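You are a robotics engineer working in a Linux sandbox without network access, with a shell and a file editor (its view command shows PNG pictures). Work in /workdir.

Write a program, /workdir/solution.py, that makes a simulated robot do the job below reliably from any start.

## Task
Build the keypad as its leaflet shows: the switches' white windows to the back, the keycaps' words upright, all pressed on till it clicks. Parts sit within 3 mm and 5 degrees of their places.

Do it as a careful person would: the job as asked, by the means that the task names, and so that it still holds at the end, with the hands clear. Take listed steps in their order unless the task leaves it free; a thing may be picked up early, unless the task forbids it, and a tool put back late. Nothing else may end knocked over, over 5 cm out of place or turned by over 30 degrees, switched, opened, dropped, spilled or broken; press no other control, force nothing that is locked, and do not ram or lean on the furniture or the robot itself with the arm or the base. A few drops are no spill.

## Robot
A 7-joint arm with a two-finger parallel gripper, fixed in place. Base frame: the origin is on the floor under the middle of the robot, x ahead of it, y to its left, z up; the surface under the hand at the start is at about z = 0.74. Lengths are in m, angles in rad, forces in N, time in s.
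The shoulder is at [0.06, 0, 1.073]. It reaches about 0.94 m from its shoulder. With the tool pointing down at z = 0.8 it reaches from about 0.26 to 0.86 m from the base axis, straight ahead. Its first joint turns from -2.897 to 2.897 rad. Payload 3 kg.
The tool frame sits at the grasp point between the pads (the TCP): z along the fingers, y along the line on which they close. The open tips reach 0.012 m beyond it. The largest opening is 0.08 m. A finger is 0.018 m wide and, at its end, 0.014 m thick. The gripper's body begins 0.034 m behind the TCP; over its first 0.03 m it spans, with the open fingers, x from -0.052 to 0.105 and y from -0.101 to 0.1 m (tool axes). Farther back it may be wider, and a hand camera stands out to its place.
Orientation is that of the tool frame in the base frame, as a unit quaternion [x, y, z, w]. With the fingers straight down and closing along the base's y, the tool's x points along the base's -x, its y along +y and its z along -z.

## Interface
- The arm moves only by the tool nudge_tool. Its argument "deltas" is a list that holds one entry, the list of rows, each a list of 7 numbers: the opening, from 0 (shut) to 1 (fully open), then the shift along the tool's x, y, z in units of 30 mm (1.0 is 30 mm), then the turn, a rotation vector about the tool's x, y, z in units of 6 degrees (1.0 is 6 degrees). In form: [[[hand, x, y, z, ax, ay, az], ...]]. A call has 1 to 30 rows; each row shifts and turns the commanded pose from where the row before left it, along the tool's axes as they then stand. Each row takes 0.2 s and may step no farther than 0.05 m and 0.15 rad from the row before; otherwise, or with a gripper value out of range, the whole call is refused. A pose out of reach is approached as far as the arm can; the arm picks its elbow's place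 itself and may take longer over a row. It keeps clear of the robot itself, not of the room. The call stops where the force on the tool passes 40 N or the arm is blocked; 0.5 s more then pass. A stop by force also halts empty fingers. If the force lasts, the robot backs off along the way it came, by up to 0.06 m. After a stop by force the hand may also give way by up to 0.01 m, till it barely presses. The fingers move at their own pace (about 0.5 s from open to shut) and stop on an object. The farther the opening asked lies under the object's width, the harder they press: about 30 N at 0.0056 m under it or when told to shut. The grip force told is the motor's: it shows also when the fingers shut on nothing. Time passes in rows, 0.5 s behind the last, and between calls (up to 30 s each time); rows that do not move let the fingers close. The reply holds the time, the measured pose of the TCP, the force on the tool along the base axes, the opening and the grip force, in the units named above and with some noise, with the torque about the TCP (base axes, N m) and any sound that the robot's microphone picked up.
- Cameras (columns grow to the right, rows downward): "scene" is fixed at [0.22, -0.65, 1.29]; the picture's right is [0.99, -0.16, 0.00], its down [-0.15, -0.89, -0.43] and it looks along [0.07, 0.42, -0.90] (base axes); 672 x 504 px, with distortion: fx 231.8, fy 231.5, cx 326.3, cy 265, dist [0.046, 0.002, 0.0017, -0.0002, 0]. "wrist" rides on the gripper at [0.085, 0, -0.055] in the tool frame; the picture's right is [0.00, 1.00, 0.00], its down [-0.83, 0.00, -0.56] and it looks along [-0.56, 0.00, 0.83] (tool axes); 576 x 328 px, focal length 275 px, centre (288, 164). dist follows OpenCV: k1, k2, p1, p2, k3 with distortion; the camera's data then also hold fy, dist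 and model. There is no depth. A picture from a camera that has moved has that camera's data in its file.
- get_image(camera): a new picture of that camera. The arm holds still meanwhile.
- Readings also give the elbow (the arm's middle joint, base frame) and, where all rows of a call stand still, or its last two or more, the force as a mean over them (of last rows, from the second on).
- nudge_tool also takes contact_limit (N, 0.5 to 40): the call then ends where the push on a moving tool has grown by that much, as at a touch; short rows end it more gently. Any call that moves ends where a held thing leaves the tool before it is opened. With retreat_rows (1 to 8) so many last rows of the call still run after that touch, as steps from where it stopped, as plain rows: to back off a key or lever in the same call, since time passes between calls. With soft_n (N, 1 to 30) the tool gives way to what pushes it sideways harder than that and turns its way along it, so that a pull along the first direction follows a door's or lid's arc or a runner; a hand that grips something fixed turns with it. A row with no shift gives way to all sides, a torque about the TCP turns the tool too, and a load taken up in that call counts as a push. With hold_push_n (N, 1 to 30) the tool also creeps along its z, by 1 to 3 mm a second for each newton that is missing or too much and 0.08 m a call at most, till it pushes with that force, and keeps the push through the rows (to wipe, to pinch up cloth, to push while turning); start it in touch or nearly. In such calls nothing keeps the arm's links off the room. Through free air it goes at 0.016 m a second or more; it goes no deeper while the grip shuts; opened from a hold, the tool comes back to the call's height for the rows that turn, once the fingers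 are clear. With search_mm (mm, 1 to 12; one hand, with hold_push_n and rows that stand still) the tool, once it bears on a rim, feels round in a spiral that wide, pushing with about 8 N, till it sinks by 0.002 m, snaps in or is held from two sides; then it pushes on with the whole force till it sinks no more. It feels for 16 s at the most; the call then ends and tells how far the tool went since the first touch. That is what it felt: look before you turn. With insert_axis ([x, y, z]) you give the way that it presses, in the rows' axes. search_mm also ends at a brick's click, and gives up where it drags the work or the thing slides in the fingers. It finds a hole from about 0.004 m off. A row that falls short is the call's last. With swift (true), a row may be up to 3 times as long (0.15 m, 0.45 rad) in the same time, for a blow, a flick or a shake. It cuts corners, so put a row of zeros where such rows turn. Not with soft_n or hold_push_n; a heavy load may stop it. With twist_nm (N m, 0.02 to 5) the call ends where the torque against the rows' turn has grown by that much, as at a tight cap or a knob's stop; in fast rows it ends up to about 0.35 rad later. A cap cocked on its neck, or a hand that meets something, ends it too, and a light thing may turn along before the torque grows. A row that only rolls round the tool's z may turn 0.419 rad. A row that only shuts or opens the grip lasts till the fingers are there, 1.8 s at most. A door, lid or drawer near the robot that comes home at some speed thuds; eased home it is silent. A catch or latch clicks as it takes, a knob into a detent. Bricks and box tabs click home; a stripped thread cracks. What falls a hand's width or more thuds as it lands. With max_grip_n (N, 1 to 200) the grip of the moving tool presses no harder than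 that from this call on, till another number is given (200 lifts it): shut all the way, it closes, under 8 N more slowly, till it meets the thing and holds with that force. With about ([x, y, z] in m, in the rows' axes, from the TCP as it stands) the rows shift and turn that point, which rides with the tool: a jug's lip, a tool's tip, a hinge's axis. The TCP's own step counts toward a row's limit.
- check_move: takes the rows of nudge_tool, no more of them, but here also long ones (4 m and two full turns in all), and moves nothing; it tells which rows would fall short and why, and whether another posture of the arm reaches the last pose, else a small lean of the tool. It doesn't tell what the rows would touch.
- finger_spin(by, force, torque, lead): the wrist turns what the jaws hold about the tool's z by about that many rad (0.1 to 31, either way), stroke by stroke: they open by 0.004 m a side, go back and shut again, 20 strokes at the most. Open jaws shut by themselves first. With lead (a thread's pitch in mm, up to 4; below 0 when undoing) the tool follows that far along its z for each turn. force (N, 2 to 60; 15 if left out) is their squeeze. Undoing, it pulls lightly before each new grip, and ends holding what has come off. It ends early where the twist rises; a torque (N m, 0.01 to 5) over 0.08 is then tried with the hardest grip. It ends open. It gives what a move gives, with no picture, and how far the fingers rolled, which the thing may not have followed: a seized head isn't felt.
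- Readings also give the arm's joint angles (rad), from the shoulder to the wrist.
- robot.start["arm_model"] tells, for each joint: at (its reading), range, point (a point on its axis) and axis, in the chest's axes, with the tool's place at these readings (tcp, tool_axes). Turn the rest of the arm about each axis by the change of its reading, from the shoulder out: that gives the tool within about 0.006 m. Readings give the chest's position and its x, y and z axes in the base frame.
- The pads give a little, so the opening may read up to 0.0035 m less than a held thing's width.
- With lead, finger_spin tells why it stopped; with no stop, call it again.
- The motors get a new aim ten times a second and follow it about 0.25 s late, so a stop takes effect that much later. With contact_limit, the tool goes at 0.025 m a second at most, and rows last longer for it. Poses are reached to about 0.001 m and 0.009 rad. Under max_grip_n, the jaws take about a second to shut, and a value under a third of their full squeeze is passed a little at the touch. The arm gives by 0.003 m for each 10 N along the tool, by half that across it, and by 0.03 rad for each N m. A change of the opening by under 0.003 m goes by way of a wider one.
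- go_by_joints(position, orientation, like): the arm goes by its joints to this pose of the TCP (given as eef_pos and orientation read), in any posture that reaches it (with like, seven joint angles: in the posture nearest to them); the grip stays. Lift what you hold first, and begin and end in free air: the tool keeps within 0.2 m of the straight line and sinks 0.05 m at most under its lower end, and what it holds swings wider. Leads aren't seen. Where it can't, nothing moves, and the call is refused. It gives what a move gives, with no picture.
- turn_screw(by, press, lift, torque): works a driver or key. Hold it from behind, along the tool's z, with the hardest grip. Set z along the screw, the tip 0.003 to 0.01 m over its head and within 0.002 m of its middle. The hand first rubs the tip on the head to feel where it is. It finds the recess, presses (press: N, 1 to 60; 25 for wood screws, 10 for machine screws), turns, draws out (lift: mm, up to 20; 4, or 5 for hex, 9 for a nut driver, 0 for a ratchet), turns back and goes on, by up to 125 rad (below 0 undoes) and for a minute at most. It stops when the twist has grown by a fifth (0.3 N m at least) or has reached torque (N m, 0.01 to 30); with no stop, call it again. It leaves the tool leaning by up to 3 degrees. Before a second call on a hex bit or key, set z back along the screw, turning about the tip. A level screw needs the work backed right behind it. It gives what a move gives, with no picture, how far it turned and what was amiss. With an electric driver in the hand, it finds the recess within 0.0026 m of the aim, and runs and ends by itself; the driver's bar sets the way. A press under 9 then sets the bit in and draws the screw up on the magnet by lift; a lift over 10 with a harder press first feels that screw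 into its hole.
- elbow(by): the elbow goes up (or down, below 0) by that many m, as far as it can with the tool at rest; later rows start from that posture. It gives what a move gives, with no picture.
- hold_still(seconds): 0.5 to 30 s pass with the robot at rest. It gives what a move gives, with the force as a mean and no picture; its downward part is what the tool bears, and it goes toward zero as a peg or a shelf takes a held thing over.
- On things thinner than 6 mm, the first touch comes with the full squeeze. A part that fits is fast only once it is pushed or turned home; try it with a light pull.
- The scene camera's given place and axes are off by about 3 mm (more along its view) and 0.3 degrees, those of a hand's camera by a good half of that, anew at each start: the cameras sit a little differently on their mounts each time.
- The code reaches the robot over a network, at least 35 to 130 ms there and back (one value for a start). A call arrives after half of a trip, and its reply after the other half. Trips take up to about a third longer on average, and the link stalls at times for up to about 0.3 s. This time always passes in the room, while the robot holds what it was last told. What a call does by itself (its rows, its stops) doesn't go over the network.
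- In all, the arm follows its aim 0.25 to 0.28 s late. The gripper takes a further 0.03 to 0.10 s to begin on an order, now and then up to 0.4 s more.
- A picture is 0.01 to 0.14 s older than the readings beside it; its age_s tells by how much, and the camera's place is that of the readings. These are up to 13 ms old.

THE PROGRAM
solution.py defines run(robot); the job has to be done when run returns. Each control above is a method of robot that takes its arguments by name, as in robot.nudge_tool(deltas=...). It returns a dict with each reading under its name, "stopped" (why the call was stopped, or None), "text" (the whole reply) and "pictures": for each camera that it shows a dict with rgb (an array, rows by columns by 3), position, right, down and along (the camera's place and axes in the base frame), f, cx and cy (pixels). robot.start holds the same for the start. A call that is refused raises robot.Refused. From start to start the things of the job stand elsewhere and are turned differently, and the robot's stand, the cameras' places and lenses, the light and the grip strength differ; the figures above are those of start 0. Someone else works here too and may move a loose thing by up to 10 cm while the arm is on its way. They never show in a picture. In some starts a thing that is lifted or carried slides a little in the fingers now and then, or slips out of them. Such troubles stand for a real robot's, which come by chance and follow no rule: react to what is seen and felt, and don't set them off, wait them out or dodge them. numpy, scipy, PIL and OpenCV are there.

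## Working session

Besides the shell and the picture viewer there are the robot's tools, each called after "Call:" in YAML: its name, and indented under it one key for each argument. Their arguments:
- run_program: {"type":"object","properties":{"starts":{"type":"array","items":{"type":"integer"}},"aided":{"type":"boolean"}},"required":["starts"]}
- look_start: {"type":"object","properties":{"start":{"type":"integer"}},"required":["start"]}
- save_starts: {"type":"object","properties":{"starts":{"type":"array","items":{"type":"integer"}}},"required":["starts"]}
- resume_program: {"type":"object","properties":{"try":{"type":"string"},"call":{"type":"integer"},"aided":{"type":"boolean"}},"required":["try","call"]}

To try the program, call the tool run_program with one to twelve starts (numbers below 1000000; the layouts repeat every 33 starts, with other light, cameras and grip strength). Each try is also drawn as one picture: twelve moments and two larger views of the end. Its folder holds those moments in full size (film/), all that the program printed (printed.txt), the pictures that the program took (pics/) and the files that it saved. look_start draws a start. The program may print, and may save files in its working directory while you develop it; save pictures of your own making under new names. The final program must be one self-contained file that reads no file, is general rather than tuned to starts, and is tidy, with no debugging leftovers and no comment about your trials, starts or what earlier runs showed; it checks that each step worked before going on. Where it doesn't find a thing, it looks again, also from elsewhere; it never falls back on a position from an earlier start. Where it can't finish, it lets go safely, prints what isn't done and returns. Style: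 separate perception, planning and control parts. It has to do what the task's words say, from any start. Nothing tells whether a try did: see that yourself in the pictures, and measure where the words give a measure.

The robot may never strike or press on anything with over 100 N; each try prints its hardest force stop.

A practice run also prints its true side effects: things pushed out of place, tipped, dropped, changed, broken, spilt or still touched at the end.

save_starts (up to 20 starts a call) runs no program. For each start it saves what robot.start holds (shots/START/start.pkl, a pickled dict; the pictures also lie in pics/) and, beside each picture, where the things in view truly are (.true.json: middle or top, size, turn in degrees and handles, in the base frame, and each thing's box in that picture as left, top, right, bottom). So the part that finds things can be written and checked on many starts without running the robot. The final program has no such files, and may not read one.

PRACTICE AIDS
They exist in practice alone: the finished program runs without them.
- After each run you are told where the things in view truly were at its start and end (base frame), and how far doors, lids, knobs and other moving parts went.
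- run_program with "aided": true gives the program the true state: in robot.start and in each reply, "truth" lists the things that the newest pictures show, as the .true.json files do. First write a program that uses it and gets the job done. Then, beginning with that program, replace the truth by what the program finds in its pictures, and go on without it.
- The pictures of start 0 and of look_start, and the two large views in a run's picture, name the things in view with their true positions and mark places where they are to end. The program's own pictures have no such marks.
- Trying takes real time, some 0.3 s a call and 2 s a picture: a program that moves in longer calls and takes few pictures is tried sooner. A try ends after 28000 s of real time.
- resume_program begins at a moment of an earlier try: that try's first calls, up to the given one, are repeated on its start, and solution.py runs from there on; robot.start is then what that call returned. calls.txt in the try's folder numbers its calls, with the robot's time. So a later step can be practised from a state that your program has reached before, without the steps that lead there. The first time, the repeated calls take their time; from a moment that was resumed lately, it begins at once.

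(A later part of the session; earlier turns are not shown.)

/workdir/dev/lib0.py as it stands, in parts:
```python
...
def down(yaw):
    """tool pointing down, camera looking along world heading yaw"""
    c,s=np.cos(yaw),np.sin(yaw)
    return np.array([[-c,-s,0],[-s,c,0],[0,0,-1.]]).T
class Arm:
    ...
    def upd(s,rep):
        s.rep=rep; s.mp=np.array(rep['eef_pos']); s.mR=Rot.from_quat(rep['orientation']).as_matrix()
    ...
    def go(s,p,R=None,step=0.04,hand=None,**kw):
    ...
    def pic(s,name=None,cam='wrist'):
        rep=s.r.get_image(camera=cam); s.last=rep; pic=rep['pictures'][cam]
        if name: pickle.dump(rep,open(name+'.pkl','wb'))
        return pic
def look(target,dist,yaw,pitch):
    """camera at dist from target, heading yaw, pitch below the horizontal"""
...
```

```bash
cd /workdir; python3 - <<'E'
import sys; sys.path.insert(0,'dev')
from lib0 import *
o=pickle.load(open('runs/009_start25/log.pkl','rb')); C0=None; last=None
np.set_printoptions(suppress=True,linewidth=200)
for t,c,m,rc,rm,q,C in o:
    if C is not None:
        C0=C if C0 is None else C0; rm=Rot.from_matrix(C.T@C0).as_rotvec()
    if last is None or np.abs(m-last[0]).max()>0.00015 or np.abs(rm-last[1]).max()>0.0005:
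        print(t,np.round(c*1000,1) if t[0]=='t' else np.round(rc*1000,1),np.round(m*1000,1),np.round(rm*1000,1),np.round((np.array(q)-o[0][5])*1000).astype(int))
    last=(m,rm)
E
```

```text
t0 [0.2 0.  0. ] [-0.2 -1.3 -0.6] [-2.5  1.3  1.1] [0 0 0 0 0 0 0]
t0 [0.4 0.  0. ] [ 0.3 -0.4 -0.7] [-2.5  1.3  1.1] [ 1  2  2 -4  0  0  1]
t0 [1. 0. 0.] [ 1.1  0.1 -0.6] [-2.5  1.3  1.1] [ 0  3  2 -6  0  2  1]
t0 [1.6 0.  0. ] [ 1.5  0.8 -0.3] [-2.5  1.3  1.1] [ 1  5  2 -7  0  2  3]
t0 [1.8 0.  0. ] [ 2.5  0.1 -0.6] [-2.5  1.3  1.1] [  0   7   2 -11   0   4   1]
t0 [3. 0. 0.] [ 3.  -0.1 -0.5] [-2.5  1.3  1.1] [  0   7   2 -13   0   6   1]
t0 [2.2 0.  0. ] [ 2.   0.4 -0.3] [-2.5  1.3  1.1] [ 1  5  2 -9  0  4  3]
t0 [1.4 0.  0. ] [ 1.5 -0.4 -0.4] [-2.5  1.3  1.1] [ 0  3  2 -7  0  2  0]
t1 [1.2 0.6 0. ] [ 0.8  1.  -0.3] [-2.5  1.3  1.1] [ 1  3  2 -7 -2  2  5]
t1 [1.2 1.6 0. ] [ 1.7  1.8 -0.6] [-2.5  1.3  1.1] [ 3  5  4 -9 -2  4  5]
t1 [1.2 2.  0. ] [ 0.5  2.4 -0.2] [-2.5  1.3  1.1] [ 3  3  4 -6 -2  2  7]
t1 [1.2 2.4 0. ] [ 1.   3.3 -0.2] [-2.5  1.3  1.1] [ 5  3  4 -7 -2  4  8]
t1 [1.2 2.2 0. ] [ 1.8  2.7 -0.4] [-2.5  1.3  1.1] [  3   5   4 -11  -2   4   7]
t1 [1.2 1.8 0. ] [ 1.5  1.9 -0.3] [-2.5  1.3  1.1] [ 1  5  4 -9 -2  4  5]
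t2 [1.2 1.2 0.8] [1.6 1.7 0.8] [-2.5  1.3  1.1] [ 1  2  4 -9 -2  6  7]
t2 [1.2 1.2 1. ] [1.  0.9 0.5] [-2.5  1.3  1.1] [ 1  0  4 -7 -2  6  5]
t2 [1.2 1.2 1.6] [1.3 0.8 1.7] [-2.5  1.3  1.1] [ 1 -2  2 -7 -4  7  5]
t2 [1.2 1.2 2.6] [1.5 2.  2.8] [-2.5  1.3  1.1] [ 3 -4  4 -9 -4 11  8]
t2 [1.2 1.2 2.2] [1.4 1.7 1.7] [-2.5  1.3  1.1] [ 1  0  4 -9 -4  9  7]
t2 [1.2 1.2 1.2] [1.2 1.7 0.7] [-2.5  1.3  1.1] [ 1  2  4 -9 -2  6  7]
r2 [0.  0.  1.5] [1.3 1.7 0.8] [-0.  0.  0.] [ 1  2  4 -9 -2  6  7]
r2 [0.  0.  7.5] [1.3 1.7 0.8] [-0.5 -0.   9. ] [ 0  2  6 -9 -4  6 -2]
r2 [ 0.  0. 15.] [1.3 1.7 0.8] [-0.8 -0.1 17.8] [ -2   2   7  -9  -4   6 -11]
r2 [ 0.  0. 12.] [0.6 2.1 0.7] [-0.3 -0.1  8.4] [ 1  0  6 -6 -4  6  0]
r2 [0. 0. 6.] [1.7 1.9 0.9] [-0.4  0.1  8.6] [ 0  2  6 -9 -4  7 -2]
r0 [ 4.5 -0.   6. ] [1.6 1.9 0.9] [ 7.4 -3.6  8.4] [ -6   0  11  -6  10  -1 -14]
r0 [ 6. -0.  6.] [1.7 1.7 0.9] [ 7.1 -3.6  8.7] [ -6   0   9  -6   9  -1 -14]
r0 [ 7.5 -0.   6. ] [0.6 2.2 0.7] [ 7.5 -3.2  8.7] [ -6  -2  11  -2   9  -1 -13]
r0 [12. -0.  6.] [1.6 1.7 0.8] [ 7.6 -3.3  8.7] [ -6   0  11  -6   9   0 -14]
r0 [13.5 -0.   6. ] [1.7 1.6 0.8] [19.2  1.3  9.1] [-16   0  18  -7  31   4 -35]
r0 [18.  -0.1  6. ] [1.2 1.6 0.7] [18.9  1.4  8.5] [-16   0  18  -6  29   2 -33]
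r0 [ 9. -0.  6.] [1.1 1.7 0.7] [ 7.7 -3.7  8.3] [ -6   0  11  -4   9  -1 -14]
```

```bash
mkdir -p /workdir/src && cd /workdir && cat > src/00_head.py <<'E'
"""Assembles the keypad of the leaflet: board, plate, seven switches, seven keycaps, two knobs.

The file has five parts: geometry, the product, perception, planning and control; the job at
its end ties them together. Lengths are in m and angles in rad unless a name says otherwise.
A pose is a 4 x 4 matrix. In the keypad's frame x points right, y to the back and z up.
"""
import itertools
from dataclasses import dataclass, field

import cv2
import numpy as np
from scipy import ndimage
from scipy.spatial.transform import Rotation

MM = 1e-3
DEG = np.pi / 180
X, Y, Z = np.eye(3)


E
cat > src/10_geom.py <<'E'
# ======================================================================================
# Geometry
# ======================================================================================

def pose_of(position=(0, 0, 0), axes=None):
    pose = np.eye(4)
    pose[:3, 3] = position
    if axes is not None:
        pose[:3, :3] = axes
    return pose


def turn(vector):
    """The rotation matrix of a rotation vector."""
    return cv2.Rodrigues(np.asarray(vector, float))[0]


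def turn_vector(axes):
    return Rotation.from_matrix(axes[:3, :3]).as_rotvec()


def inverse(pose):
    return pose_of(-pose[:3, :3].T @ pose[:3, 3], pose[:3, :3].T)


def apply(pose, points):
    return np.asarray(points) @ pose[:3, :3].T + pose[:3, 3]


def shifted(pose, offset):
    return pose_of(pose[:3, 3] + offset, pose[:3, :3])


def stepped(pose, step):
    """The pose after a shift step[:3] and a turn step[3:] in its own axes."""
    return pose @ pose_of(step[:3], turn(step[3:]))


def step_between(pose, other):
    change = inverse(pose) @ other
    return np.r_[change[:3, 3], turn_vector(change)]


def unit(vector):
    return vector / (np.linalg.norm(vector, axis=-1, keepdims=True) + 1e-12)


def heading(vector):
    return np.arctan2(vector[1], vector[0])


def tilt_of(pose):
    return np.arccos(np.clip(pose[2, 2], -1, 1))


def square(width, depth=None, at=(0, 0)):
    corners = np.array([(1, 1), (-1, 1), (-1, -1), (1, -1)]) * (width, depth or width) / 2
    return corners + at


def circle(diameter, at=(0, 0), count=16):
    angles = np.arange(count) * 2 * np.pi / count
    return np.c_[np.cos(angles), np.sin(angles)] * diameter / 2 + at


def rounded(width, depth, radius):
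    arc = np.linspace(0, np.pi / 2, 5)
    return np.vstack([centre + radius * np.c_[np.cos(arc + k * np.pi / 2), np.sin(arc + k * np.pi / 2)]
                      for k, centre in enumerate(square(width - 2 * radius, depth - 2 * radius))])


class Solid:
    """A convex solid between two level outlines (given in mm, anticlockwise)."""

    def __init__(self, material, outline, bottom, top=None, top_outline=None):
        self.material = material
        self.flat = top is None
        top = bottom + 0.02 if self.flat else top
        top_outline = outline if top_outline is None else top_outline
        count = len(outline)
        low = np.c_[outline, np.full(count, bottom)] * MM
        high = np.c_[top_outline, np.full(count, top)] * MM
        self.corners = np.vstack([low, high])
        normals = np.vstack([unit(np.cross(np.roll(low, -1, 0) - low, high - low)), -Z, Z])
        self.planes = np.c_[normals, -(normals * np.vstack([low, low[0], high[0]])).sum(1)]
        self.edges = []                   # from, to, the two faces, whether it is a mere facet line
        for i in range(count):
            j = (i + 1) % count
            self.edges.append((high[i], high[j], i, count + 1, False))
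            if not self.flat:
                self.edges.append((low[i], low[j], i, count, False))
                self.edges.append((low[j], high[j], i, j, count > 6))


class Shape:
    """A thing made of convex solids, with points strung along all their edges."""

    def __init__(self, solids, spacing=1.0):
        self.solids = solids
        self.materials = np.array([solid.material for solid in solids] + ["outside"])
        self.corners = np.vstack([solid.corners for solid in solids])
        self.planes = np.vstack([solid.planes for solid in solids])
        self.first_face = np.cumsum([0] + [len(solid.planes) for solid in solids])[:-1]
        rows = []
        for solid, first in zip(solids, self.first_face):
            for start, end, face, other, facet in solid.edges:
                count = max(1, int(np.linalg.norm(end - start) / (spacing * MM) + 0.37))
                rows += [(*(start + (end - start) * (k + 0.5) / count), *unit(end - start),
                          first + face, first + other, facet) for k in range(count)]
        rows = np.array(rows)
        self.points, self.tangents = rows[:, :3], rows[:, 3:6]
        self.faces, self.facet = rows[:, 6:8].astype(int), rows[:, 8] > 0

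    def cast(self, eye, rays):
        """For rays from eye: how far they get, and which solid they meet there (-1: none)."""
        slope = rays @ self.planes[:, :3].T
        reach = -(self.planes[:, :3] @ eye + self.planes[:, 3]) / np.where(slope == 0, 1e-12, slope)
        enter = np.maximum.reduceat(np.where(slope < 0, reach, 0), self.first_face, axis=1)
        leave = np.minimum.reduceat(np.where(slope >= 0, reach, np.inf), self.first_face, axis=1)
        depth = np.where(enter < leave, enter, np.inf)
        nearest = depth.min(1)
        return nearest, np.where(np.isfinite(nearest), depth.argmin(1), -1)

    def clearance(self, points):
        """A lower bound on each point's distance from the shape; below 0 inside it."""
        height = points @ self.planes[:, :3].T + self.planes[:, 3]
        return np.maximum.reduceat(height, self.first_face, axis=1).min(1)


E
cat > dev/eng.py <<'E'
import sys,pickle
exec(open('/workdir/src/00_head.py').read()); exec(open('/workdir/src/10_geom.py').read())
_a=np.array([-0.5624,0,0.8269]); _a=unit(_a)
MOUNT0=pose_of((0.085,0,-0.055),np.array([Y,np.cross(_a,Y),_a]).T)
class View:
    def __init__(s,pic,opening=0.08,mount=None):
        s.rgb=pic['rgb'].astype(np.float32); s.f=pic['f']; s.c=np.array([pic['cx']-.5,pic['cy']-.5])
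        A=np.array([pic['right'],pic['down'],pic['along']]).T; u,_,vt=np.linalg.svd(A)
        s.tool=pose_of(pic['position'],u@vt)@inverse(MOUNT0); s.opening=opening; s.setm(MOUNT0 if mount is None else mount)
    def setm(s,m): s.cam=s.tool@m
    def project(s,P):
        q=apply(inverse(s.cam),P); return s.f*q[...,:2]/q[...,2:]+s.c
    def rays(s,uv): return unit(np.c_[(uv-s.c)/s.f,np.ones(len(uv))])@s.cam[:3,:3].T
    def sample(s,uv): return cv2.remap(s.rgb,uv[...,0].astype(np.float32),uv[...,1].astype(np.float32),cv2.INTER_LINEAR,borderMode=cv2.BORDER_REPLICATE)
def fingers(o):
    o=o*500
    return Shape([Solid('finger',square(19,15,(0,s*(o+7.0))),-8,12.5) for s in (1,-1)]+[Solid('finger',square(21,17,(0,s*(o+14))),-40,-6,square(20,9,(0,s*(o+11)))) for s in (1,-1)],10)
def visible(shape,pose,v,creases=(),block=True):
    inv=inverse(pose); eye=apply(inv,v.cam[:3,3]); fac=(shape.planes[:,:3]@eye+shape.planes[:,3]>0)[shape.faces]
    idx=np.flatnonzero(np.where(shape.facet,fac[:,0]!=fac[:,1],fac.any(1)))
    P=apply(pose,shape.points[idx]); uv=v.project(P); t=unit(v.project(P+shape.tangents[idx]@pose[:3,:3].T*1e-4)-uv); n=t[:,::-1]*[1,-1]
    d=shape.points[idx]-eye; dist=np.linalg.norm(d,axis=1)
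    ok=shape.cast(eye,d/dist[:,None])[0]>dist-0.3e-3
    m=[shape.materials[shape.cast(eye,v.rays(uv+s*n*0.7)@pose[:3,:3])[1]] for s in (-1,1)]
    ok&=(m[0]!=m[1])|np.isin(m[0],creases)
    ok&=(uv>4).all(1)&(uv<[571,323]).all(1)
    if block:
        F=fingers(v.opening); e=apply(inverse(v.tool),v.cam[:3,3])
        for s in (-2,2): ok&=F.cast(e,v.rays(uv+s*n)@v.tool[:3,:3])[0]>dist+0.003
    return idx[ok],uv[ok],n[ok],m[0][ok],m[1][ok]
def measure(v,uv,n,rng):
    s=np.arange(-rng-1,rng+1.01,0.5); t=n[:,::-1]*[1,-1]
    pr=sum(v.sample(uv[:,None]+s[None,:,None]*n[:,None]+k*t[:,None]) for k in (-.8,0,.8))/3
    g=pr[:,2:]-pr[:,:-2]; s=s[1:-1]
    mag=np.sqrt((g@np.array([.3,.55,.15]))**2+0.15*(g**2).sum(2))
    mag=ndimage.gaussian_filter1d(mag,0.8,axis=1)
    pk=(mag[:,1:-1]>=mag[:,:-2])&(mag[:,1:-1]>mag[:,2:])
    sc=pk*np.sqrt(mag[:,1:-1])*np.exp(-.5*(s[1:-1]/rng)**2); k=sc.argmax(1)+1; r=np.arange(len(k))
    a,b,c=mag[r,k-1],mag[r,k],mag[r,k+1]
    off=s[k]+0.5*np.clip(0.5*(a-c)/(a-2*b+c-1e-9),-1,1)
    return off,np.where(sc.max(1)>0,b,0)
def draw(v,shape,pose,sc=4,pad=12,gamma=0.7,creases=(),block=True):
    idx,uv,n,_,_=visible(shape,pose,v,creases,block)
    c=v.project(apply(pose,shape.corners)); lo=np.clip(c.min(0)-pad,0,[570,320]).astype(int); hi=np.clip(c.max(0)+pad,4,[576,328]).astype(int)
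    im=cv2.resize(((v.rgb[lo[1]:hi[1],lo[0]:hi[0],::-1]/255)**gamma*255).astype(np.uint8),None,fx=sc,fy=sc,interpolation=cv2.INTER_CUBIC)
    for p in (uv-lo+.5)*sc-.5: cv2.circle(im,(int(p[0]*16),int(p[1]*16)),12,(0,0,255),-1,cv2.LINE_AA,4)
    return im
def tile(ims,cols,out='/tmp/a.png'):
    H=max(i.shape[0] for i in ims); W=max(i.shape[1] for i in ims); g=np.zeros(((len(ims)+cols-1)//cols*H,cols*W,3),np.uint8)
    for k,i in enumerate(ims): g[k//cols*H:k//cols*H+i.shape[0],k%cols*W:k%cols*W+i.shape[1]]=i
    cv2.imwrite(out,g)
def survey(views,make,par,free,pose,pose_free,mount,mount_free,creases=(),ranges=(5,4,3,2,2,1.5,1.5,1.5),block=True,df=False):
    """offline fit of shape parameters, pose and mount"""
    par=dict(par); f0=views[0].f
    for rng in ranges:
        for v in views: v.setm(mount)
        sh=make(par); obs=[]
        for v in views:
            idx,uv,n,a,b=visible(sh,pose,v,creases,block)
            if len(idx)==0: obs.append(None); continue
            off,st=measure(v,uv,n,rng); obs.append((idx,uv+off[:,None]*n,n,st))
        def res(sh,pose,mount,df=0):
            out=[]
            for v,o in zip(views,obs):
                if o is None: continue
                v.setm(mount); v.f+=df; out.append(((v.project(apply(pose,sh.points[o[0]]))-o[1])*o[2]).sum(1)); v.f-=df
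            return np.concatenate(out)
        r=res(sh,pose,mount); st=np.concatenate([o[3] for o in obs if o is not None]); J=[]
        for k in free:
            q=dict(par); q[k]+=1e-4; J.append((res(make(q),pose,mount)-r)/1e-4)
        for k in pose_free: J.append((res(sh,stepped(pose,np.eye(6)[k]*1e-6),mount)-r)/1e-3)
        for k in mount_free: J.append((res(sh,pose,stepped(mount,np.eye(6)[k]*1e-6))-r)/1e-3)
        if df: J.append((res(sh,pose,mount,1e-3)-r)/1e-3)
        J=np.array(J).T; d=np.zeros(J.shape[1])
        for it in range(8):
            w=np.minimum(st/15,1)**2/(1+((r+J@d)/(rng*.2))**2)
            H=J.T@(J*w[:,None])+np.eye(len(d))*0.02; d=-np.linalg.solve(H,J.T@(w*r))
        sd=np.sqrt(np.diag(np.linalg.inv(H)))*.3
        for k,x in zip(free,d): par[k]+=x
        s=np.zeros(6); s[list(pose_free)]=d[len(free):len(free)+len(pose_free)]*1e-3; pose=stepped(pose,s)
        s=np.zeros(6); s[list(mount_free)]=d[len(free)+len(pose_free):len(free)+len(pose_free)+len(mount_free)]*1e-3; mount=stepped(mount,s)
        if df:
            for v in views: v.f+=d[-1]
    for v in views: v.setm(mount)
    e=np.abs(r+J@d); print('n',len(r),'med',np.median(e[st>10]).round(3),'in',(e<.6).mean().round(2),'f',views[0].f,{k:'%.2f(%.2f)'%(par[k],x) for k,x in zip(free,sd)})
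    print(' pose',np.round(pose[:3,3]*1e3,2),'yaw %.2f tilt %.2f'%(heading(pose[:3,0])/DEG,tilt_of(pose)/DEG),'mount',np.round(step_between(MOUNT0,mount)*1e3,2),'sd',np.round(sd[len(free):],2))
    return par,pose,mount
np.set_printoptions(suppress=True,linewidth=200)
E
cat > dev/meas_base.py <<'E'
from eng import *
log=pickle.load(open('/workdir/runs/007_start25/log.pkl','rb'))
V=[View(p) for n,p,r in log if n=='base']
def make(p):
    S=[Solid('base',rounded(p['L'],p['W'],p['r']),-p['H'],0),Solid('orange',square(p['sl'],p['sw'],(0,p['sy'])),0,p['sh'])]
    for x,y in ((p['x1'],p['y1']),(p['x1'],-p['y1']),(p['x2'],p['y2']),(p['x2'],-p['y2'])):
        S+=[Solid('brass',circle(p['d1'],(x,y),12),0,p['h1']),Solid('stud',circle(p['d2'],(x,y),12),p['h1'],p['h2']-2),Solid('stud',circle(p['d2'],(x,y),12),p['h2']-2,p['h2'],circle(p['d3'],(x,y),12))]
    return Shape(S,1.5)
par=dict(L=164,W=72,r=8,H=10,sl=140,sw=4.5,sy=-33,sh=.3,x1=-70,y1=19,x2=70,y2=23,d1=6.5,h1=7,d2=3.5,h2=19,d3=2)
pose=pose_of((0.5585,-0.0555,0.748),turn(Z*-90*DEG))
par,pose,m=survey(V,make,par,[],pose,[0,1,2,5],MOUNT0,range(6),ranges=(10,8,6,5,4,3))
par,pose,m=survey(V,make,par,list(par),pose,[0,1,2,5],m,range(6))
par,pose,m=survey(V,make,par,list(par),pose,[0,1,2,5],m,range(6),ranges=(2,1.5,1.5,1.5))
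pickle.dump((par,pose,m),open('/tmp/base.pkl','wb'))
tile([draw(V[i],make(par),pose,3) for i in (0,4,8,11,3,10)],2)
survey(V,make,par,list(par),pose,range(6),m,range(6),ranges=(1.5,1.5,1.5),df=True)
E
cd dev; time python3 meas_base.py
```

```text
n 10012 med 0.581 in 0.49 f 275.1 {}
 pose [559.9  -55.32 751.35] yaw -89.95 tilt 0.00 mount [ 2.02  1.33  3.47  1.65  0.35 -1.73] sd [0.01 0.   0.01 0.27 0.04 0.03 0.02 0.15 0.22 0.22]
n 9218 med 0.327 in 0.68 f 275.1 {'L': '165.83(0.17)', 'W': '71.74(0.07)', 'r': '6.10(0.07)', 'H': '11.32(0.03)', 'sl': '137.96(0.15)', 'sw': '4.25(0.01)', 'sy': '-33.53(0.04)', 'sh': '1.60(0.02)', 'x1': '-69.97(0.07)', 'y1': '19.23(0.02)', 'x2': '69.63(0.07)', 'y2': '23.24(0.03)', 'd1': '7.13(0.03)', 'h1': '7.45(0.03)', 'd2': '3.93(0.02)', 'h2': '19.96(0.04)', 'd3': '3.63(0.05)'}
 pose [560.17 -55.24 750.91] yaw -90.07 tilt 0.00 mount [ 2.18  1.7   2.34  4.06 -0.61  0.38] sd [0.01 0.01 0.02 0.29 0.04 0.04 0.18 0.19 0.24 0.24]
n 9165 med 0.325 in 0.68 f 275.1 {'L': '165.99(0.17)', 'W': '71.83(0.07)', 'r': '6.17(0.07)', 'H': '11.34(0.03)', 'sl': '138.10(0.15)', 'sw': '4.26(0.01)', 'sy': '-33.55(0.04)', 'sh': '1.60(0.02)', 'x1': '-69.98(0.07)', 'y1': '19.27(0.02)', 'x2': '69.71(0.07)', 'y2': '23.27(0.03)', 'd1': '7.11(0.03)', 'h1': '7.40(0.03)', 'd2': '3.93(0.02)', 'h2': '19.48(0.04)', 'd3': '4.17(0.04)'}
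 pose [560.14 -55.22 750.9 ] yaw -90.07 tilt 0.00 mount [ 2.19  1.72  2.14  4.17 -0.56  0.52] sd [0.01 0.01 0.02 0.29 0.04 0.04 0.18 0.19 0.24 0.24]
n 8819 med 0.298 in 0.69 f 273.9367096677177 {'L': '166.11(0.18)', 'W': '71.43(0.08)', 'r': '5.83(0.07)', 'H': '11.26(0.03)', 'sl': '138.18(0.16)', 'sw': '4.23(0.01)', 'sy': '-33.61(0.04)', 'sh': '1.80(0.02)', 'x1': '-70.05(0.08)', 'y1': '19.28(0.02)', 'x2': '69.79(0.08)', 'y2': '23.30(0.03)', 'd1': '7.14(0.03)', 'h1': '7.53(0.04)', 'd2': '3.98(0.02)', 'h2': '19.29(0.04)', 'd3': '4.34(0.04)'}
 pose [560.17 -55.23 750.91] yaw -90.11 tilt 0.53 mount [ 2.17  1.25  2.77  1.85 -0.54  1.59] sd [0.01 0.01 0.01 0.33 0.2  0.35 0.05 0.04 0.19 0.21 0.26 0.32 0.18]
real	0m8.906s
user	0m12.955s
sys	0m0.556s
```

View /tmp/a.png

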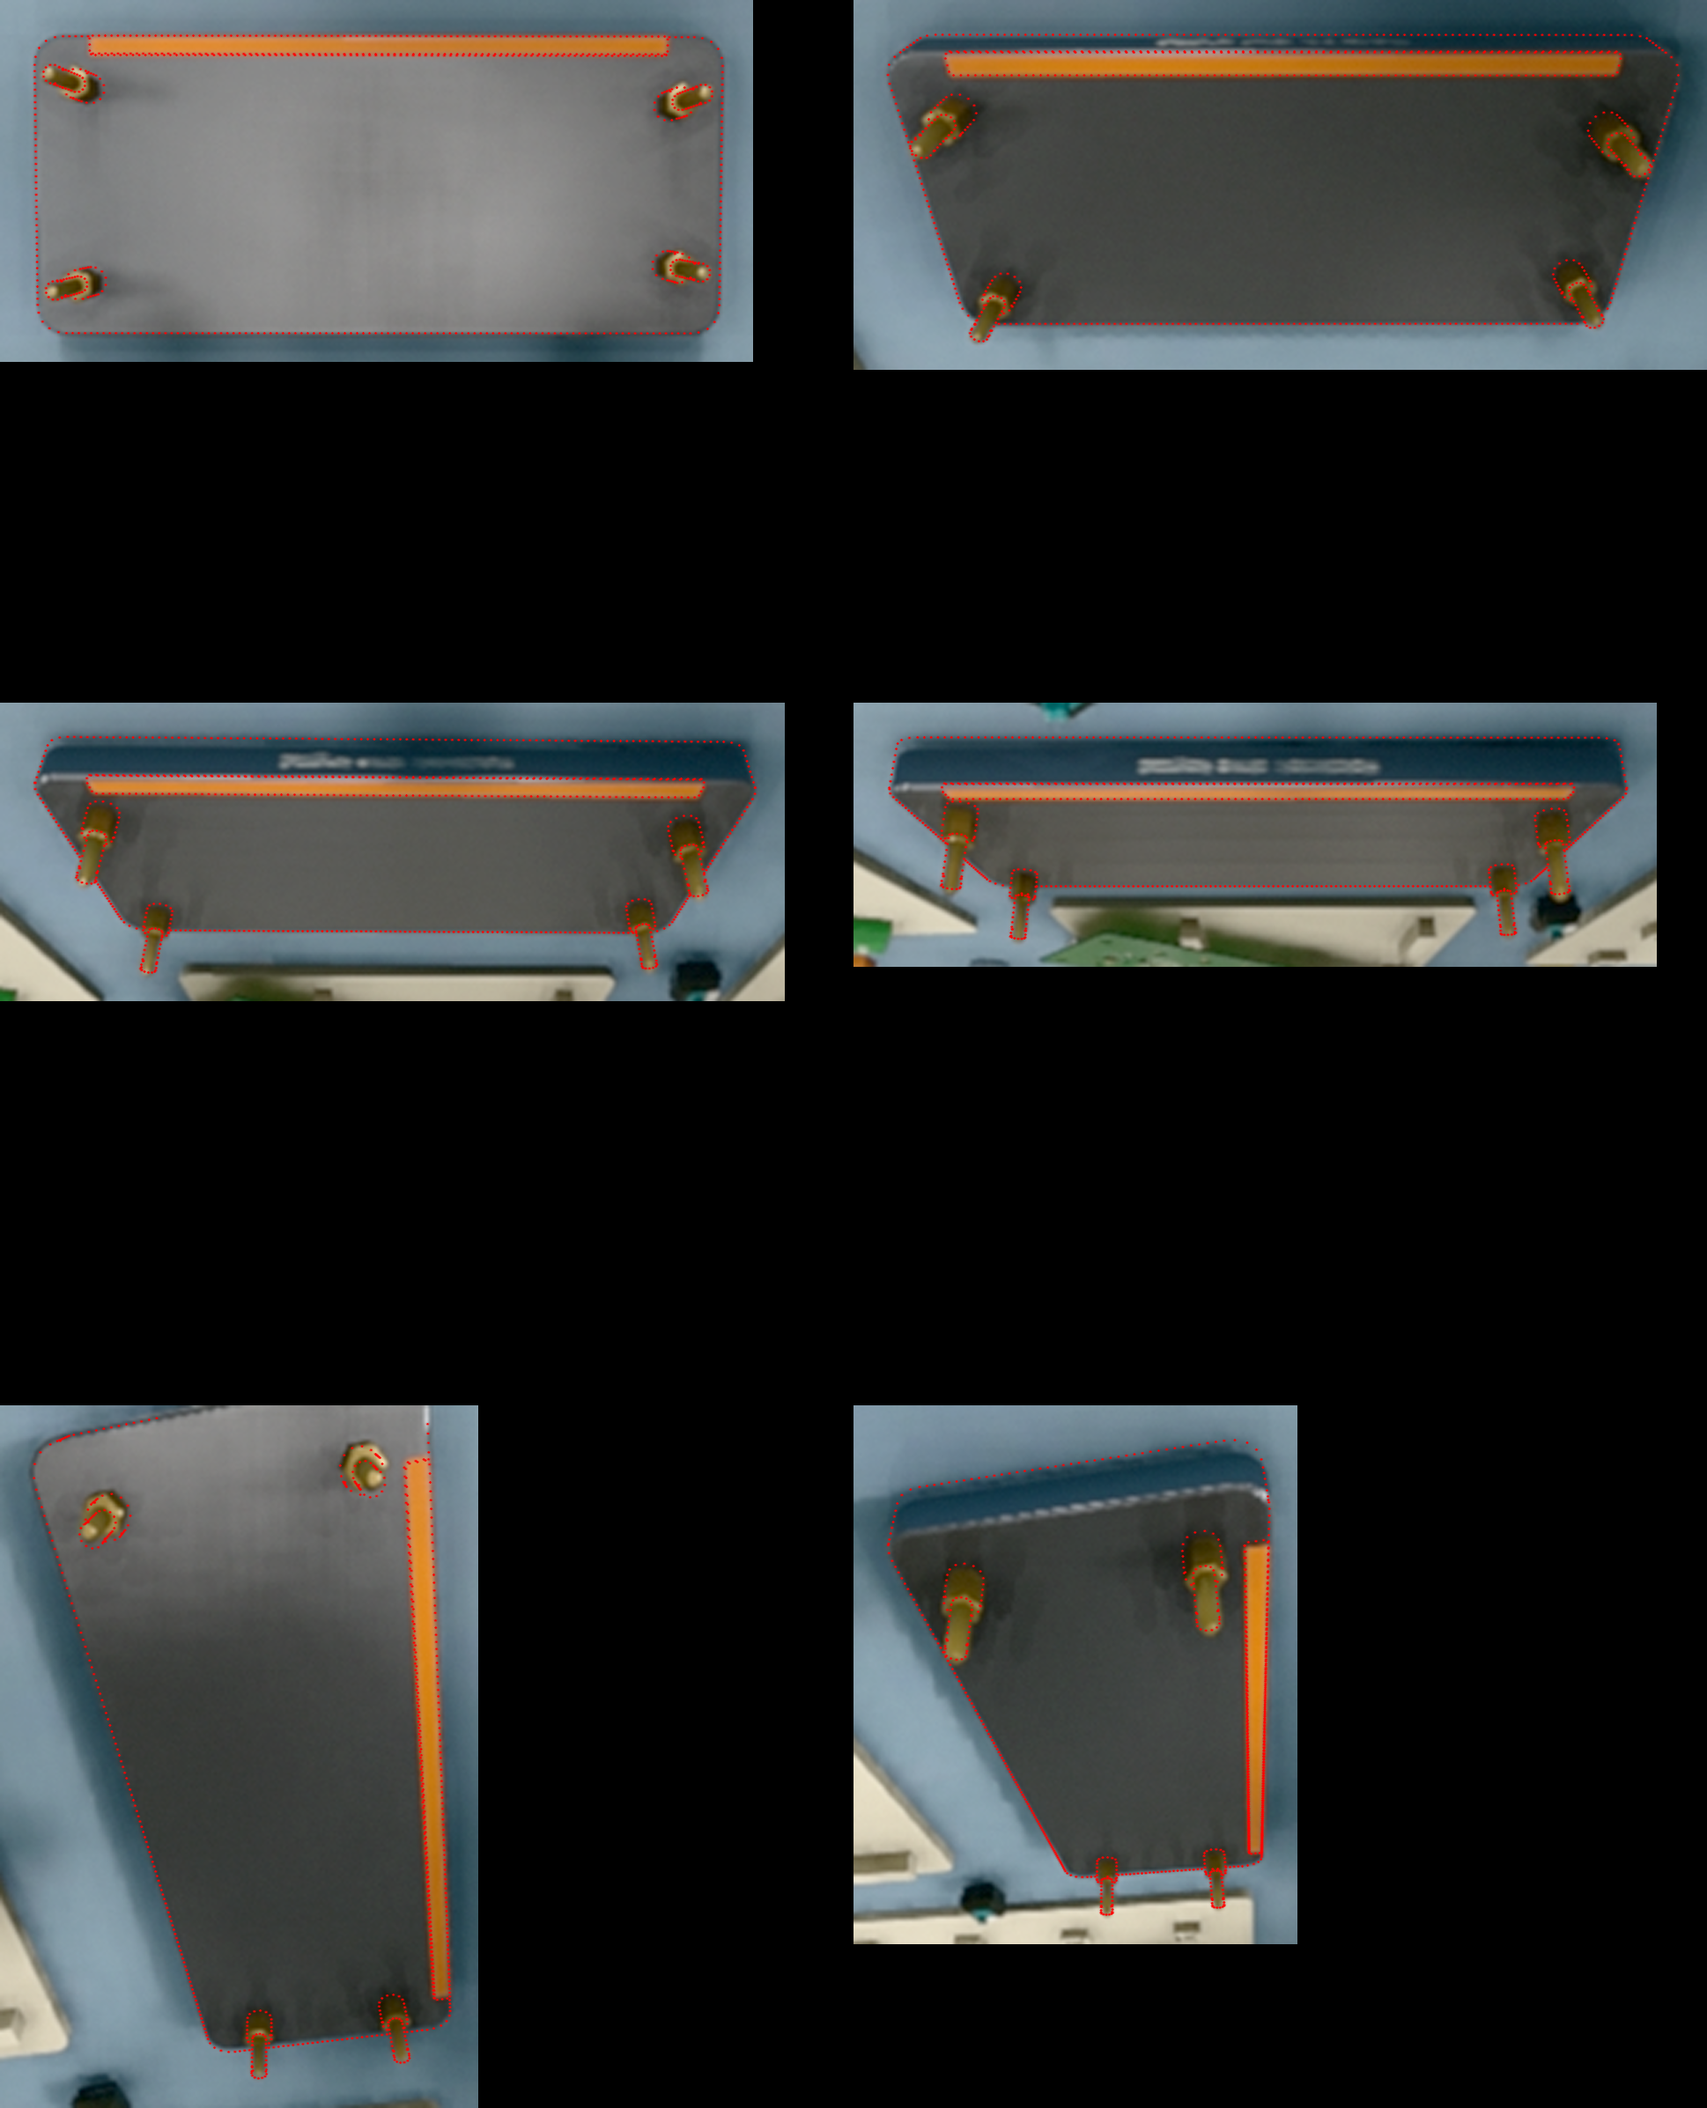

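```bash
cd /workdir; python3 - <<'E'
import json
for x in json.load(open('shots/23/pics/000_scene.true.json'))['things']: print(x['name'],x['centre'],x['yaw'],x['tilt'])
E
cat > solution.py <<'E'
import sys,os
sys.path.insert(0,'/workdir/dev')
from lib0 import *
def run(robot):
    a=Arm(robot); log=[]; T=[robot.start['truth']]
    def shot(name,t,d,yaw,pitch):
        p,R=look(t,d,np.radians(yaw),np.radians(pitch))
        a.go(p,R); a.upd(robot.nudge_tool(deltas=[[[1,0,0,0,0,0,0]]*3])); pic=a.pic(); log.append((name,pic,a.rep,a.last.get('truth')))
    def find(name,near):
        tr=robot.get_image(camera='scene')['truth']+robot.get_image(camera='wrist')['truth']
        return np.array(min((x for x in tr if x['name']==name),key=lambda x:np.hypot(*(np.array(x['centre'][:2])-near)))['centre'])
    def up(): a.go([*a.p[:2],0.93])
    a.go([0.5,0,0.95])
    for yaw,pitch,d in ((0,88,.17),(-80,88,.19),(80,88,.19),(80,56,.19),(0,56,.17),(-80,56,.19),(-120,56,.19),(-170,70,.17),(-80,30,.2),(-40,30,.2),(0,30,.2),(40,30,.2),(80,30,.2)):
        shot('base',(0.534,-0.1,0.76),d,yaw,pitch)
    up(); t=find('keypad board',(0.43,0.07))
    for yaw,pitch,d in ((70,88,.17),(70,56,.17),(70,25,.17),(-18,25,.2),(-18,56,.19),(-18,88,.19),(-60,56,.19),(-108,56,.17),(-108,25,.17)):
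        shot('board',t,d,yaw,pitch)
    up(); a.go([0.6,-0.1,0.93],down(0))
    for yaw,pitch,d in ((0,75,.17),(0,56,.17),(0,35,.17),(0,20,.2),(50,35,.2),(50,60,.2),(-50,60,.2),(-50,35,.2)):
        shot('plate',(0.732,-0.1,0.757),d,yaw,pitch)
    for name,near in (('key switch',(0.4,-0.1)),('knurled knob',(0.4,-0.2)),('red keycap',(0.4,0))):
        up()
        for k,(yaw,pitch,d) in enumerate(((0,88,.15),(50,56,.135),(5,56,.135),(-40,56,.135),(-85,56,.135),(-85,30,.14),(-40,30,.14),(5,30,.14),(50,30,.14),(50,15,.17),(5,15,.17),(-40,15,.17))):
            if k==0 and name=='knurled knob': shot('x',(0.55,-0.25,0.75),0.3,0,80)
            if k<3: t=find(name,near if k==0 else t[:2])
            shot(name,t+[0,0,0.002],d,yaw,pitch)
    pickle.dump(log,open('log.pkl','wb'))
E
```

```text
keypad board [0.431, 0.068, 0.753] -18.0 1
switch plate [0.732, -0.1, 0.754] -89.0 0
key switch [0.688, 0.163, 0.749] -104.0 0
red keycap [0.426, -0.061, 0.745] 62.0 0
key switch [0.459, 0.205, 0.749] 67.0 0
green keycap [0.799, -0.299, 0.745] 15.0 0
key switch [0.395, -0.124, 0.749] 30.0 0
yellow keycap [0.447, -0.144, 0.745] -166.0 0
key switch [0.548, 0.037, 0.755] -133.0 0
blue keycap [0.738, -0.318, 0.745] -40.0 0
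key switch [0.643, 0.182, 0.749] 64.0 0
white keycap [0.566, -0.224, 0.751] -179.0 0
key switch [0.62, 0.071, 0.754] -134.0 140
purple keycap [0.511, -0.284, 0.749] -91.0 24
key switch [0.775, 0.101, 0.749] -163.0 0
orange keycap [0.483, -0.064, 0.745] 129.0 0
```

Call:
run_program:
  starts: [23]
  aided: true

```text
start 23: the program ran to its end; ended at 226 s after 228 calls; force stops 0; side effects: none; picture: runs/010_start23/film.png
truly, at the start (base frame, m): keypad board middle [0.431, 0.068, 0.753], turned -18.0 degrees; switch plate middle [0.732, -0.1, 0.754], turned -89.0 degrees; key switch middle [0.688, 0.163, 0.749], turned -104.0 degrees; red keycap middle [0.426, -0.061, 0.745], turned 62.0 degrees; key switch middle [0.459, 0.205, 0.749], turned 67.0 degrees; green keycap middle [0.799, -0.299, 0.745], turned 15.0 degrees; key switch middle [0.395, -0.124, 0.749], turned 30.0 degrees; yellow keycap middle [0.447, -0.144, 0.745], turned -166.0 degrees; key switch middle [0.548, 0.037, 0.755], turned -133.0 degrees; blue keycap middle [0.738, -0.318, 0.745], turned -40.0 degrees; key switch middle [0.643, 0.182, 0.749], turned 64.0 degrees; white keycap middle [0.566, -0.224, 0.751], turned -179.0 degrees; key switch middle [0.62, 0.071, 0.754], turned -134.0 degrees; purple keycap middle [0.511, -0.284, 0.749], turned -91.0 degrees; key switch middle [0.775, 0.101, 0.749], turned -163.0 degrees; orange keycap middle [0.483, -0.064, 0.745], turned 129.0 degrees
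truly, at the end (base frame, m): keypad board middle [0.431, 0.068, 0.753], turned -18.0 degrees; switch plate middle [0.732, -0.1, 0.754], turned -89.0 degrees; key switch middle [0.688, 0.163, 0.749], turned -104.0 degrees; red keycap middle [0.426, -0.061, 0.745], turned 62.0 degrees; green keycap middle [0.799, -0.299, 0.745], turned 15.0 degrees; key switch middle [0.395, -0.124, 0.749], turned 30.0 degrees; yellow keycap middle [0.447, -0.144, 0.745], turned -166.0 degrees; key switch middle [0.548, 0.037, 0.755], turned -133.0 degrees; blue keycap middle [0.738, -0.318, 0.745], turned -40.0 degrees; key switch middle [0.643, 0.182, 0.749], turned 64.0 degrees; white keycap middle [0.566, -0.224, 0.751], turned -179.0 degrees; key switch middle [0.62, 0.071, 0.754], turned -134.0 degrees; purple keycap middle [0.511, -0.284, 0.749], turned -91.0 degrees; key switch middle [0.775, 0.101, 0.749], turned -163.0 degrees; orange keycap middle [0.483, -0.064, 0.745], turned 129.0 degrees; knurled knob middle [0.72, -0.231, 0.748], turned -128.0 degrees
off 0.0032218007387174816 [ 4.977e-01 -5.000e-04  9.522e-01]
off 0.005137993810851663 [ 0.5724 -0.1019  0.8336]
off 0.003607654333503591 [ 0.5424 -0.1339  0.8605]
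off 0.03773472293081197 [ 0.4896 -0.1513  0.8465]
off 0.07521761761715141 [ 0.4893 -0.1497  0.8548]
off 0.12352540597298196 [ 0.462  -0.0195  0.8388]
off 0.029538503561584557 [0.3727 0.0693 0.8319]
off 0.029709755371999283 [0.3857 0.0709 0.8393]
off 0.07581394387482036 [0.3913 0.0702 0.8401]
off 0.004331525860834933 [ 0.7471 -0.1031  0.8416]
off 0.0035441076515524655 [ 0.691  -0.0967  0.8321]
off 0.003381053370670278 [ 0.648  -0.1008  0.8321]
off 0.003398734506863246 [ 0.688  -0.0484  0.9284]
off 0.0044797893451674516 [ 0.4343 -0.1277  0.8075]
off 0.0031183618886512954 [ 0.4007 -0.1153  0.8102]
off 0.016336434973832515 [ 0.3813 -0.1111  0.8095]
off 0.027683575014540416 [ 0.383  -0.1123  0.8095]
off 0.06641406628491855 [ 0.3837 -0.1136  0.8095]
off 0.05487789346745483 [ 0.3838 -0.1135  0.8095]
off 0.048474773691529326 [ 0.3837 -0.1134  0.8104]
off 0.003494281041931211 [ 0.3836 -0.112   0.9332]
off 0.1813196237333046 [ 0.4134 -0.1368  0.9353]
off 0.23919128378442184 [ 0.4375 -0.16    0.9183]
off 0.1755748950324726 [ 0.4615 -0.1835  0.8967]
off 0.16993887078113248 [ 0.4669 -0.1916  0.8899]
off 0.16138033527202403 [ 0.4724 -0.1992  0.8823]
off 0.15287165319374355 [ 0.4768 -0.2033  0.8783]
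off 0.005723699546935711 [ 0.556  -0.2784  0.816 ]
off 0.015424275824498086 [ 0.5409 -0.3046  0.8127]
off 0.04965797176513745 [ 0.5404 -0.3053  0.8125]
off 0.004334752685992521 [ 0.4617 -0.0609  0.801 ]
off 0.0031760538954260214 [ 0.4342 -0.0533  0.8057]
off 0.04386842098073693 [ 0.3622 -0.0612  0.8046]
```

```bash
cd /workdir/dev; python3 - <<'E'
from eng import *
log=pickle.load(open('/workdir/runs/010_start23/log.pkl','rb'))
for i,(n,p,r,t) in enumerate(log):
    a=p['along']; print(i,n[:6],'yaw %.0f pitch %.0f'%(heading(p['right'])/DEG-90,-np.arcsin(a[2])/DEG),r['eef_pos'],r['joint angles'],r['stopped'] or '',[k for k in r if k not in log[0][2]] or '')
print(log[7][2]['text'])
E
```

```text
0 base yaw 0 pitch 88 [0.5721, -0.1019, 0.8329] [-0.258, 0.583, 0.101, 1.85, -0.143, 1.269, -0.079]  
1 base yaw -80 pitch 88 [0.5425, -0.134, 0.8606] [-0.407, 0.367, 0.0, 2.154, 0.546, 1.025, 0.606]  
2 base yaw 80 pitch 88 [0.5389, -0.064, 0.8585] [-0.19, 0.272, 0.195, 2.335, -0.852, 0.855, -0.719]  
3 base yaw 80 pitch 56 [0.5289, -0.1208, 0.8616] [-0.572, 0.201, 0.305, 2.456, -0.131, 0.492, -1.557]  
4 base yaw 0 pitch 56 [0.5229, -0.0991, 0.8462] [-0.332, 0.211, 0.112, 2.489, -0.058, 0.443, -0.175]  
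5 base yaw -80 pitch 56 [0.5293, -0.0794, 0.8623] [-0.105, 0.173, -0.061, 2.484, 0.03, 0.485, 1.204]  
6 base yaw -120 pitch 56 [0.5445, -0.0811, 0.8623] [-0.01, 0.208, -0.148, 2.431, 0.068, 0.504, 1.88]  
7 base yaw -170 pitch 70 [0.5221, -0.1018, 0.8442] [0.136, 0.22, -0.253, 2.567, 0.813, 0.175, 2.066]  
8 base yaw -80 pitch 30 [0.5194, -0.0272, 0.8486] [1.276, 0.504, -1.145, 2.569, 0.024, 0.353, 1.559]  
9 base yaw -40 pitch 30 [0.4779, -0.0522, 0.8482] [1.189, 0.375, -1.236, 2.838, -0.314, -0.178, 1.054]  
10 base yaw -0 pitch 30 [0.4602, -0.099, 0.848] [0.398, 0.323, -0.913, 2.775, -1.045, -0.515, 0.648]  
11 base yaw 40 pitch 30 [0.478, -0.1444, 0.8472] [-0.654, 0.463, -0.021, 2.22, -2.203, -0.567, 0.937]  
12 base yaw 51 pitch 30 [0.4895, -0.1513, 0.8464] [-1.056, 0.621, 0.525, 2.002, -2.852, -0.574, 1.384]  
13 board yaw 61 pitch 60 [0.462, -0.0197, 0.8388] [0.431, 0.487, -0.517, 2.138, -2.876, -0.571, 1.824]  
14 board yaw 70 pitch 56 [0.4284, 0.0564, 0.8394] [0.653, 0.44, -0.621, 2.257, -2.669, -0.567, 1.593]  
15 board yaw 70 pitch 25 [0.4147, 0.0158, 0.8225] [-0.48, 0.447, 0.014, 2.524, -1.96, -0.572, 0.318]  
16 board yaw 8 pitch 25 [0.3729, 0.0692, 0.8319] [-1.742, 0.789, 1.414, 2.969, -2.367, 0.648, 1.651]  
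17 board yaw -1 pitch 35 [0.3856, 0.0709, 0.8393] [-1.552, 0.279, 1.452, 2.84, -2.009, 0.222, 1.847]  
18 board yaw -2 pitch 39 [0.3914, 0.0701, 0.8402] [-1.438, 0.183, 1.339, 2.827, -1.801, 0.12, 1.693]  
19 board yaw -60 pitch 56 [0.419, 0.0873, 0.8563] [-0.154, -0.051, 0.407, 2.826, 0.063, 0.361, 1.243]  
20 board yaw -108 pitch 56 [0.4322, 0.0778, 0.838] [0.281, 0.042, -0.072, 2.791, 0.016, 0.305, 2.082]  
21 board yaw -108 pitch 25 [0.4464, 0.119, 0.8205] [1.848, 1.087, -1.267, 2.407, 0.805, 1.04, 1.773]  
22 plate yaw -0 pitch 75 [0.7466, -0.1035, 0.8411] [0.271, 1.086, -0.689, 1.126, 0.539, 1.452, -0.375]  
23 plate yaw -0 pitch 56 [0.722, -0.0976, 0.8422] [0.463, 0.82, -0.71, 1.693, 0.661, 0.885, -0.525]  
24 plate yaw 0 pitch 35 [0.6909, -0.0971, 0.8319] [0.412, 0.646, -0.511, 2.023, 1.086, 0.323, -0.965]  
25 plate yaw -0 pitch 20 [0.6481, -0.1003, 0.8319] [0.269, 0.543, -0.337, 2.079, 2.073, 0.175, -1.995]  
26 plate yaw 50 pitch 35 [0.6893, -0.1487, 0.8505] [0.124, 0.611, -0.436, 1.888, 0.915, 0.737, -1.806]  
27 plate yaw 50 pitch 60 [0.7192, -0.1141, 0.8688] [0.393, 0.75, -0.649, 1.679, 0.456, 0.922, -1.292]  
28 plate yaw -50 pitch 60 [0.7183, -0.0846, 0.868] [0.578, 0.869, -0.883, 1.655, 0.796, 1.075, 0.288]  
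29 plate yaw -50 pitch 35 [0.6881, -0.0491, 0.8491] [0.939, 0.874, -0.97, 2.026, 0.845, 0.487, 0.37]  
30 key sw yaw 0 pitch 88 [0.4345, -0.1279, 0.8079] [0.73, 0.625, -0.953, 2.328, 0.41, 1.054, -0.592]  
31 key sw yaw 50 pitch 56 [0.4009, -0.1157, 0.8101] [0.564, 0.173, -0.763, 2.812, 0.492, 0.237, -1.541]  
32 key sw yaw 5 pitch 56 [0.4034, -0.1227, 0.8085] [0.693, 0.234, -0.869, 2.777, 0.695, 0.278, -0.923]  
33 key sw yaw -40 pitch 56 [0.4021, -0.1302, 0.8084] [0.827, 0.304, -0.991, 2.752, 0.876, 0.335, -0.283]  
34 key sw yaw -85 pitch 56 [0.3948, -0.134, 0.8077] [0.951, 0.384, -1.103, 2.745, 1.038, 0.407, 0.368]  
35 key sw yaw -85 pitch 30 [0.3923, -0.1038, 0.8095] [1.351, 0.677, -1.056, 2.826, 1.073, 0.166, 0.78]  
36 key sw yaw -40 pitch 30 [0.3813, -0.1111, 0.8095] [0.119, 0.295, -0.206, 3.032, 0.387, -0.571, 0.269]  
37 key sw yaw -40 pitch 30 [0.3813, -0.1111, 0.8095] [0.119, 0.295, -0.206, 3.032, 0.387, -0.571, 0.269]  
38 key sw yaw -37 pitch 31 [0.383, -0.1123, 0.8096] [0.087, 0.288, -0.211, 3.033, 0.319, -0.567, 0.243]  
39 key sw yaw -36 pitch 31 [0.3838, -0.1135, 0.8096] [0.073, 0.288, -0.215, 3.032, 0.293, -0.571, 0.234]  
40 key sw yaw -36 pitch 31 [0.3838, -0.1135, 0.8096] [0.068, 0.288, -0.215, 3.033, 0.281, -0.574, 0.23]  
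41 key sw yaw -36 pitch 31 [0.3838, -0.1134, 0.8104] [0.07, 0.283, -0.216, 3.035, 0.284, -0.571, 0.229]  
42 x yaw -30 pitch 39 [0.4135, -0.1366, 0.9352] [-0.234, 0.023, -0.009, 2.398, 2.862, -0.471, -2.632]  
43 knurle yaw -26 pitch 45 [0.4375, -0.1599, 0.9184] [-0.648, 0.206, 0.372, 2.227, 2.819, -0.576, -2.726]  
44 knurle yaw -12 pitch 47 [0.4614, -0.1834, 0.8968] [-0.663, 0.328, 0.335, 2.112, 2.841, -0.571, -3.051]  
45 knurle yaw -11 pitch 47 [0.4668, -0.1915, 0.89] [-0.677, 0.368, 0.339, 2.077, 2.831, -0.578, -3.075]  
46 knurle yaw -13 pitch 47 [0.4724, -0.1991, 0.8824] [-0.681, 0.4, 0.328, 2.047, 2.827, -0.574, -3.06]  
47 knurle yaw -16 pitch 47 [0.4767, -0.2035, 0.8783] [-0.667, 0.422, 0.309, 2.023, 2.829, -0.576, -3.002]  
48 knurle yaw -81 pitch 30 [0.5558, -0.2786, 0.8162] [-0.052, 0.822, -0.358, 1.613, 2.871, -0.567, -1.78]  
49 knurle yaw -40 pitch 30 [0.5448, -0.2877, 0.813] [-0.454, 0.599, 0.087, 1.944, 2.314, -0.244, -2.065]  
50 knurle yaw 5 pitch 30 [0.54, -0.303, 0.8132] [-1.395, 0.976, 1.044, 1.847, 2.07, -0.538, -3.082]  
51 knurle yaw 17 pitch 30 [0.541, -0.3046, 0.8127] [-1.351, 0.998, 0.949, 1.688, 2.44, -0.574, -3.663]  
52 knurle yaw 17 pitch 30 [0.5404, -0.3052, 0.8125] [-1.363, 1.004, 0.962, 1.696, 2.423, -0.571, -3.663]  
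53 knurle yaw 5 pitch 15 [0.4981, -0.3087, 0.813] [-1.662, 0.89, 1.045, 2.061, 2.332, -0.169, -3.444]  
54 knurle yaw -40 pitch 15 [0.5125, -0.2605, 0.8126] [0.407, 0.625, -0.78, 2.248, 2.84, 0.229, -2.26]  
55 red ke yaw 0 pitch 88 [0.4619, -0.0611, 0.8011] [0.925, 0.761, -1.014, 2.251, 0.604, 1.173, -0.585]  
56 red ke yaw 50 pitch 56 [0.4342, -0.0533, 0.8057] [0.911, 0.295, -0.873, 2.726, 0.798, 0.311, -1.583]  
57 red ke yaw 5 pitch 56 [0.4348, -0.0604, 0.8041] [1.025, 0.379, -0.981, 2.695, 0.951, 0.389, -0.92]  
58 red ke yaw -40 pitch 56 [0.4326, -0.0678, 0.8048] [1.124, 0.461, -1.08, 2.683, 1.084, 0.463, -0.244]  
59 red ke yaw -85 pitch 56 [0.4271, -0.0708, 0.804] [1.216, 0.562, -1.162, 2.679, 1.208, 0.557, 0.454]  
60 red ke yaw -85 pitch 30 [0.4228, -0.0414, 0.8052] [1.59, 0.876, -1.129, 2.726, 1.108, 0.421, 0.929]  
61 red ke yaw -40 pitch 30 [0.4095, -0.0473, 0.8041] [1.534, 0.794, -1.065, 2.73, 2.124, 0.279, -0.759]  
62 red ke yaw 5 pitch 30 [0.4045, -0.0636, 0.8042] [1.593, 1.018, -1.288, 2.871, 2.234, 0.92, -1.644]  
63 red ke yaw 50 pitch 30 [0.4117, -0.0774, 0.8042] [1.319, 1.147, -1.388, 2.777, 1.918, 1.426, -2.395]  
64 red ke yaw 50 pitch 15 [0.3839, -0.1097, 0.807] [1.011, 1.072, -1.377, 2.8, 1.909, 1.669, -2.69]  
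65 red ke yaw 5 pitch 15 [0.3602, -0.0672, 0.8045] [0.463, 0.061, -0.707, 2.943, 2.697, 0.586, -2.988]  
66 red ke yaw -1 pitch 15 [0.3622, -0.0613, 0.8046] [0.485, 0.061, -0.688, 2.939, 2.855, 0.571, -3.019]  
clock: 31.9
eef_pos: [0.5221, -0.1018, 0.8442]
orientation: [0.988, 0.089, 0.125, -0.012]
force: [0.1, -0.4, -0.4]
mean force: [-0.05, 0.0, 0.02]
ft_torque: [0.02, -0.02, 0.01]
width: 0.0801
grip_force: 0.1
joint angles: [0.136, 0.22, -0.253, 2.567, 0.813, 0.175, 2.066]
elbow: [0.2077, -0.0027, 1.3633]
joints allow a turn about the tool's z of: [0.0, -6.283]
chest position: [0.0001, 0.0001, 1.073]
chest axes: [[1.0, 0.0, 0.0], [0.0, 1.0, 0.0], [0.0, 0.0, 1.0]]
```

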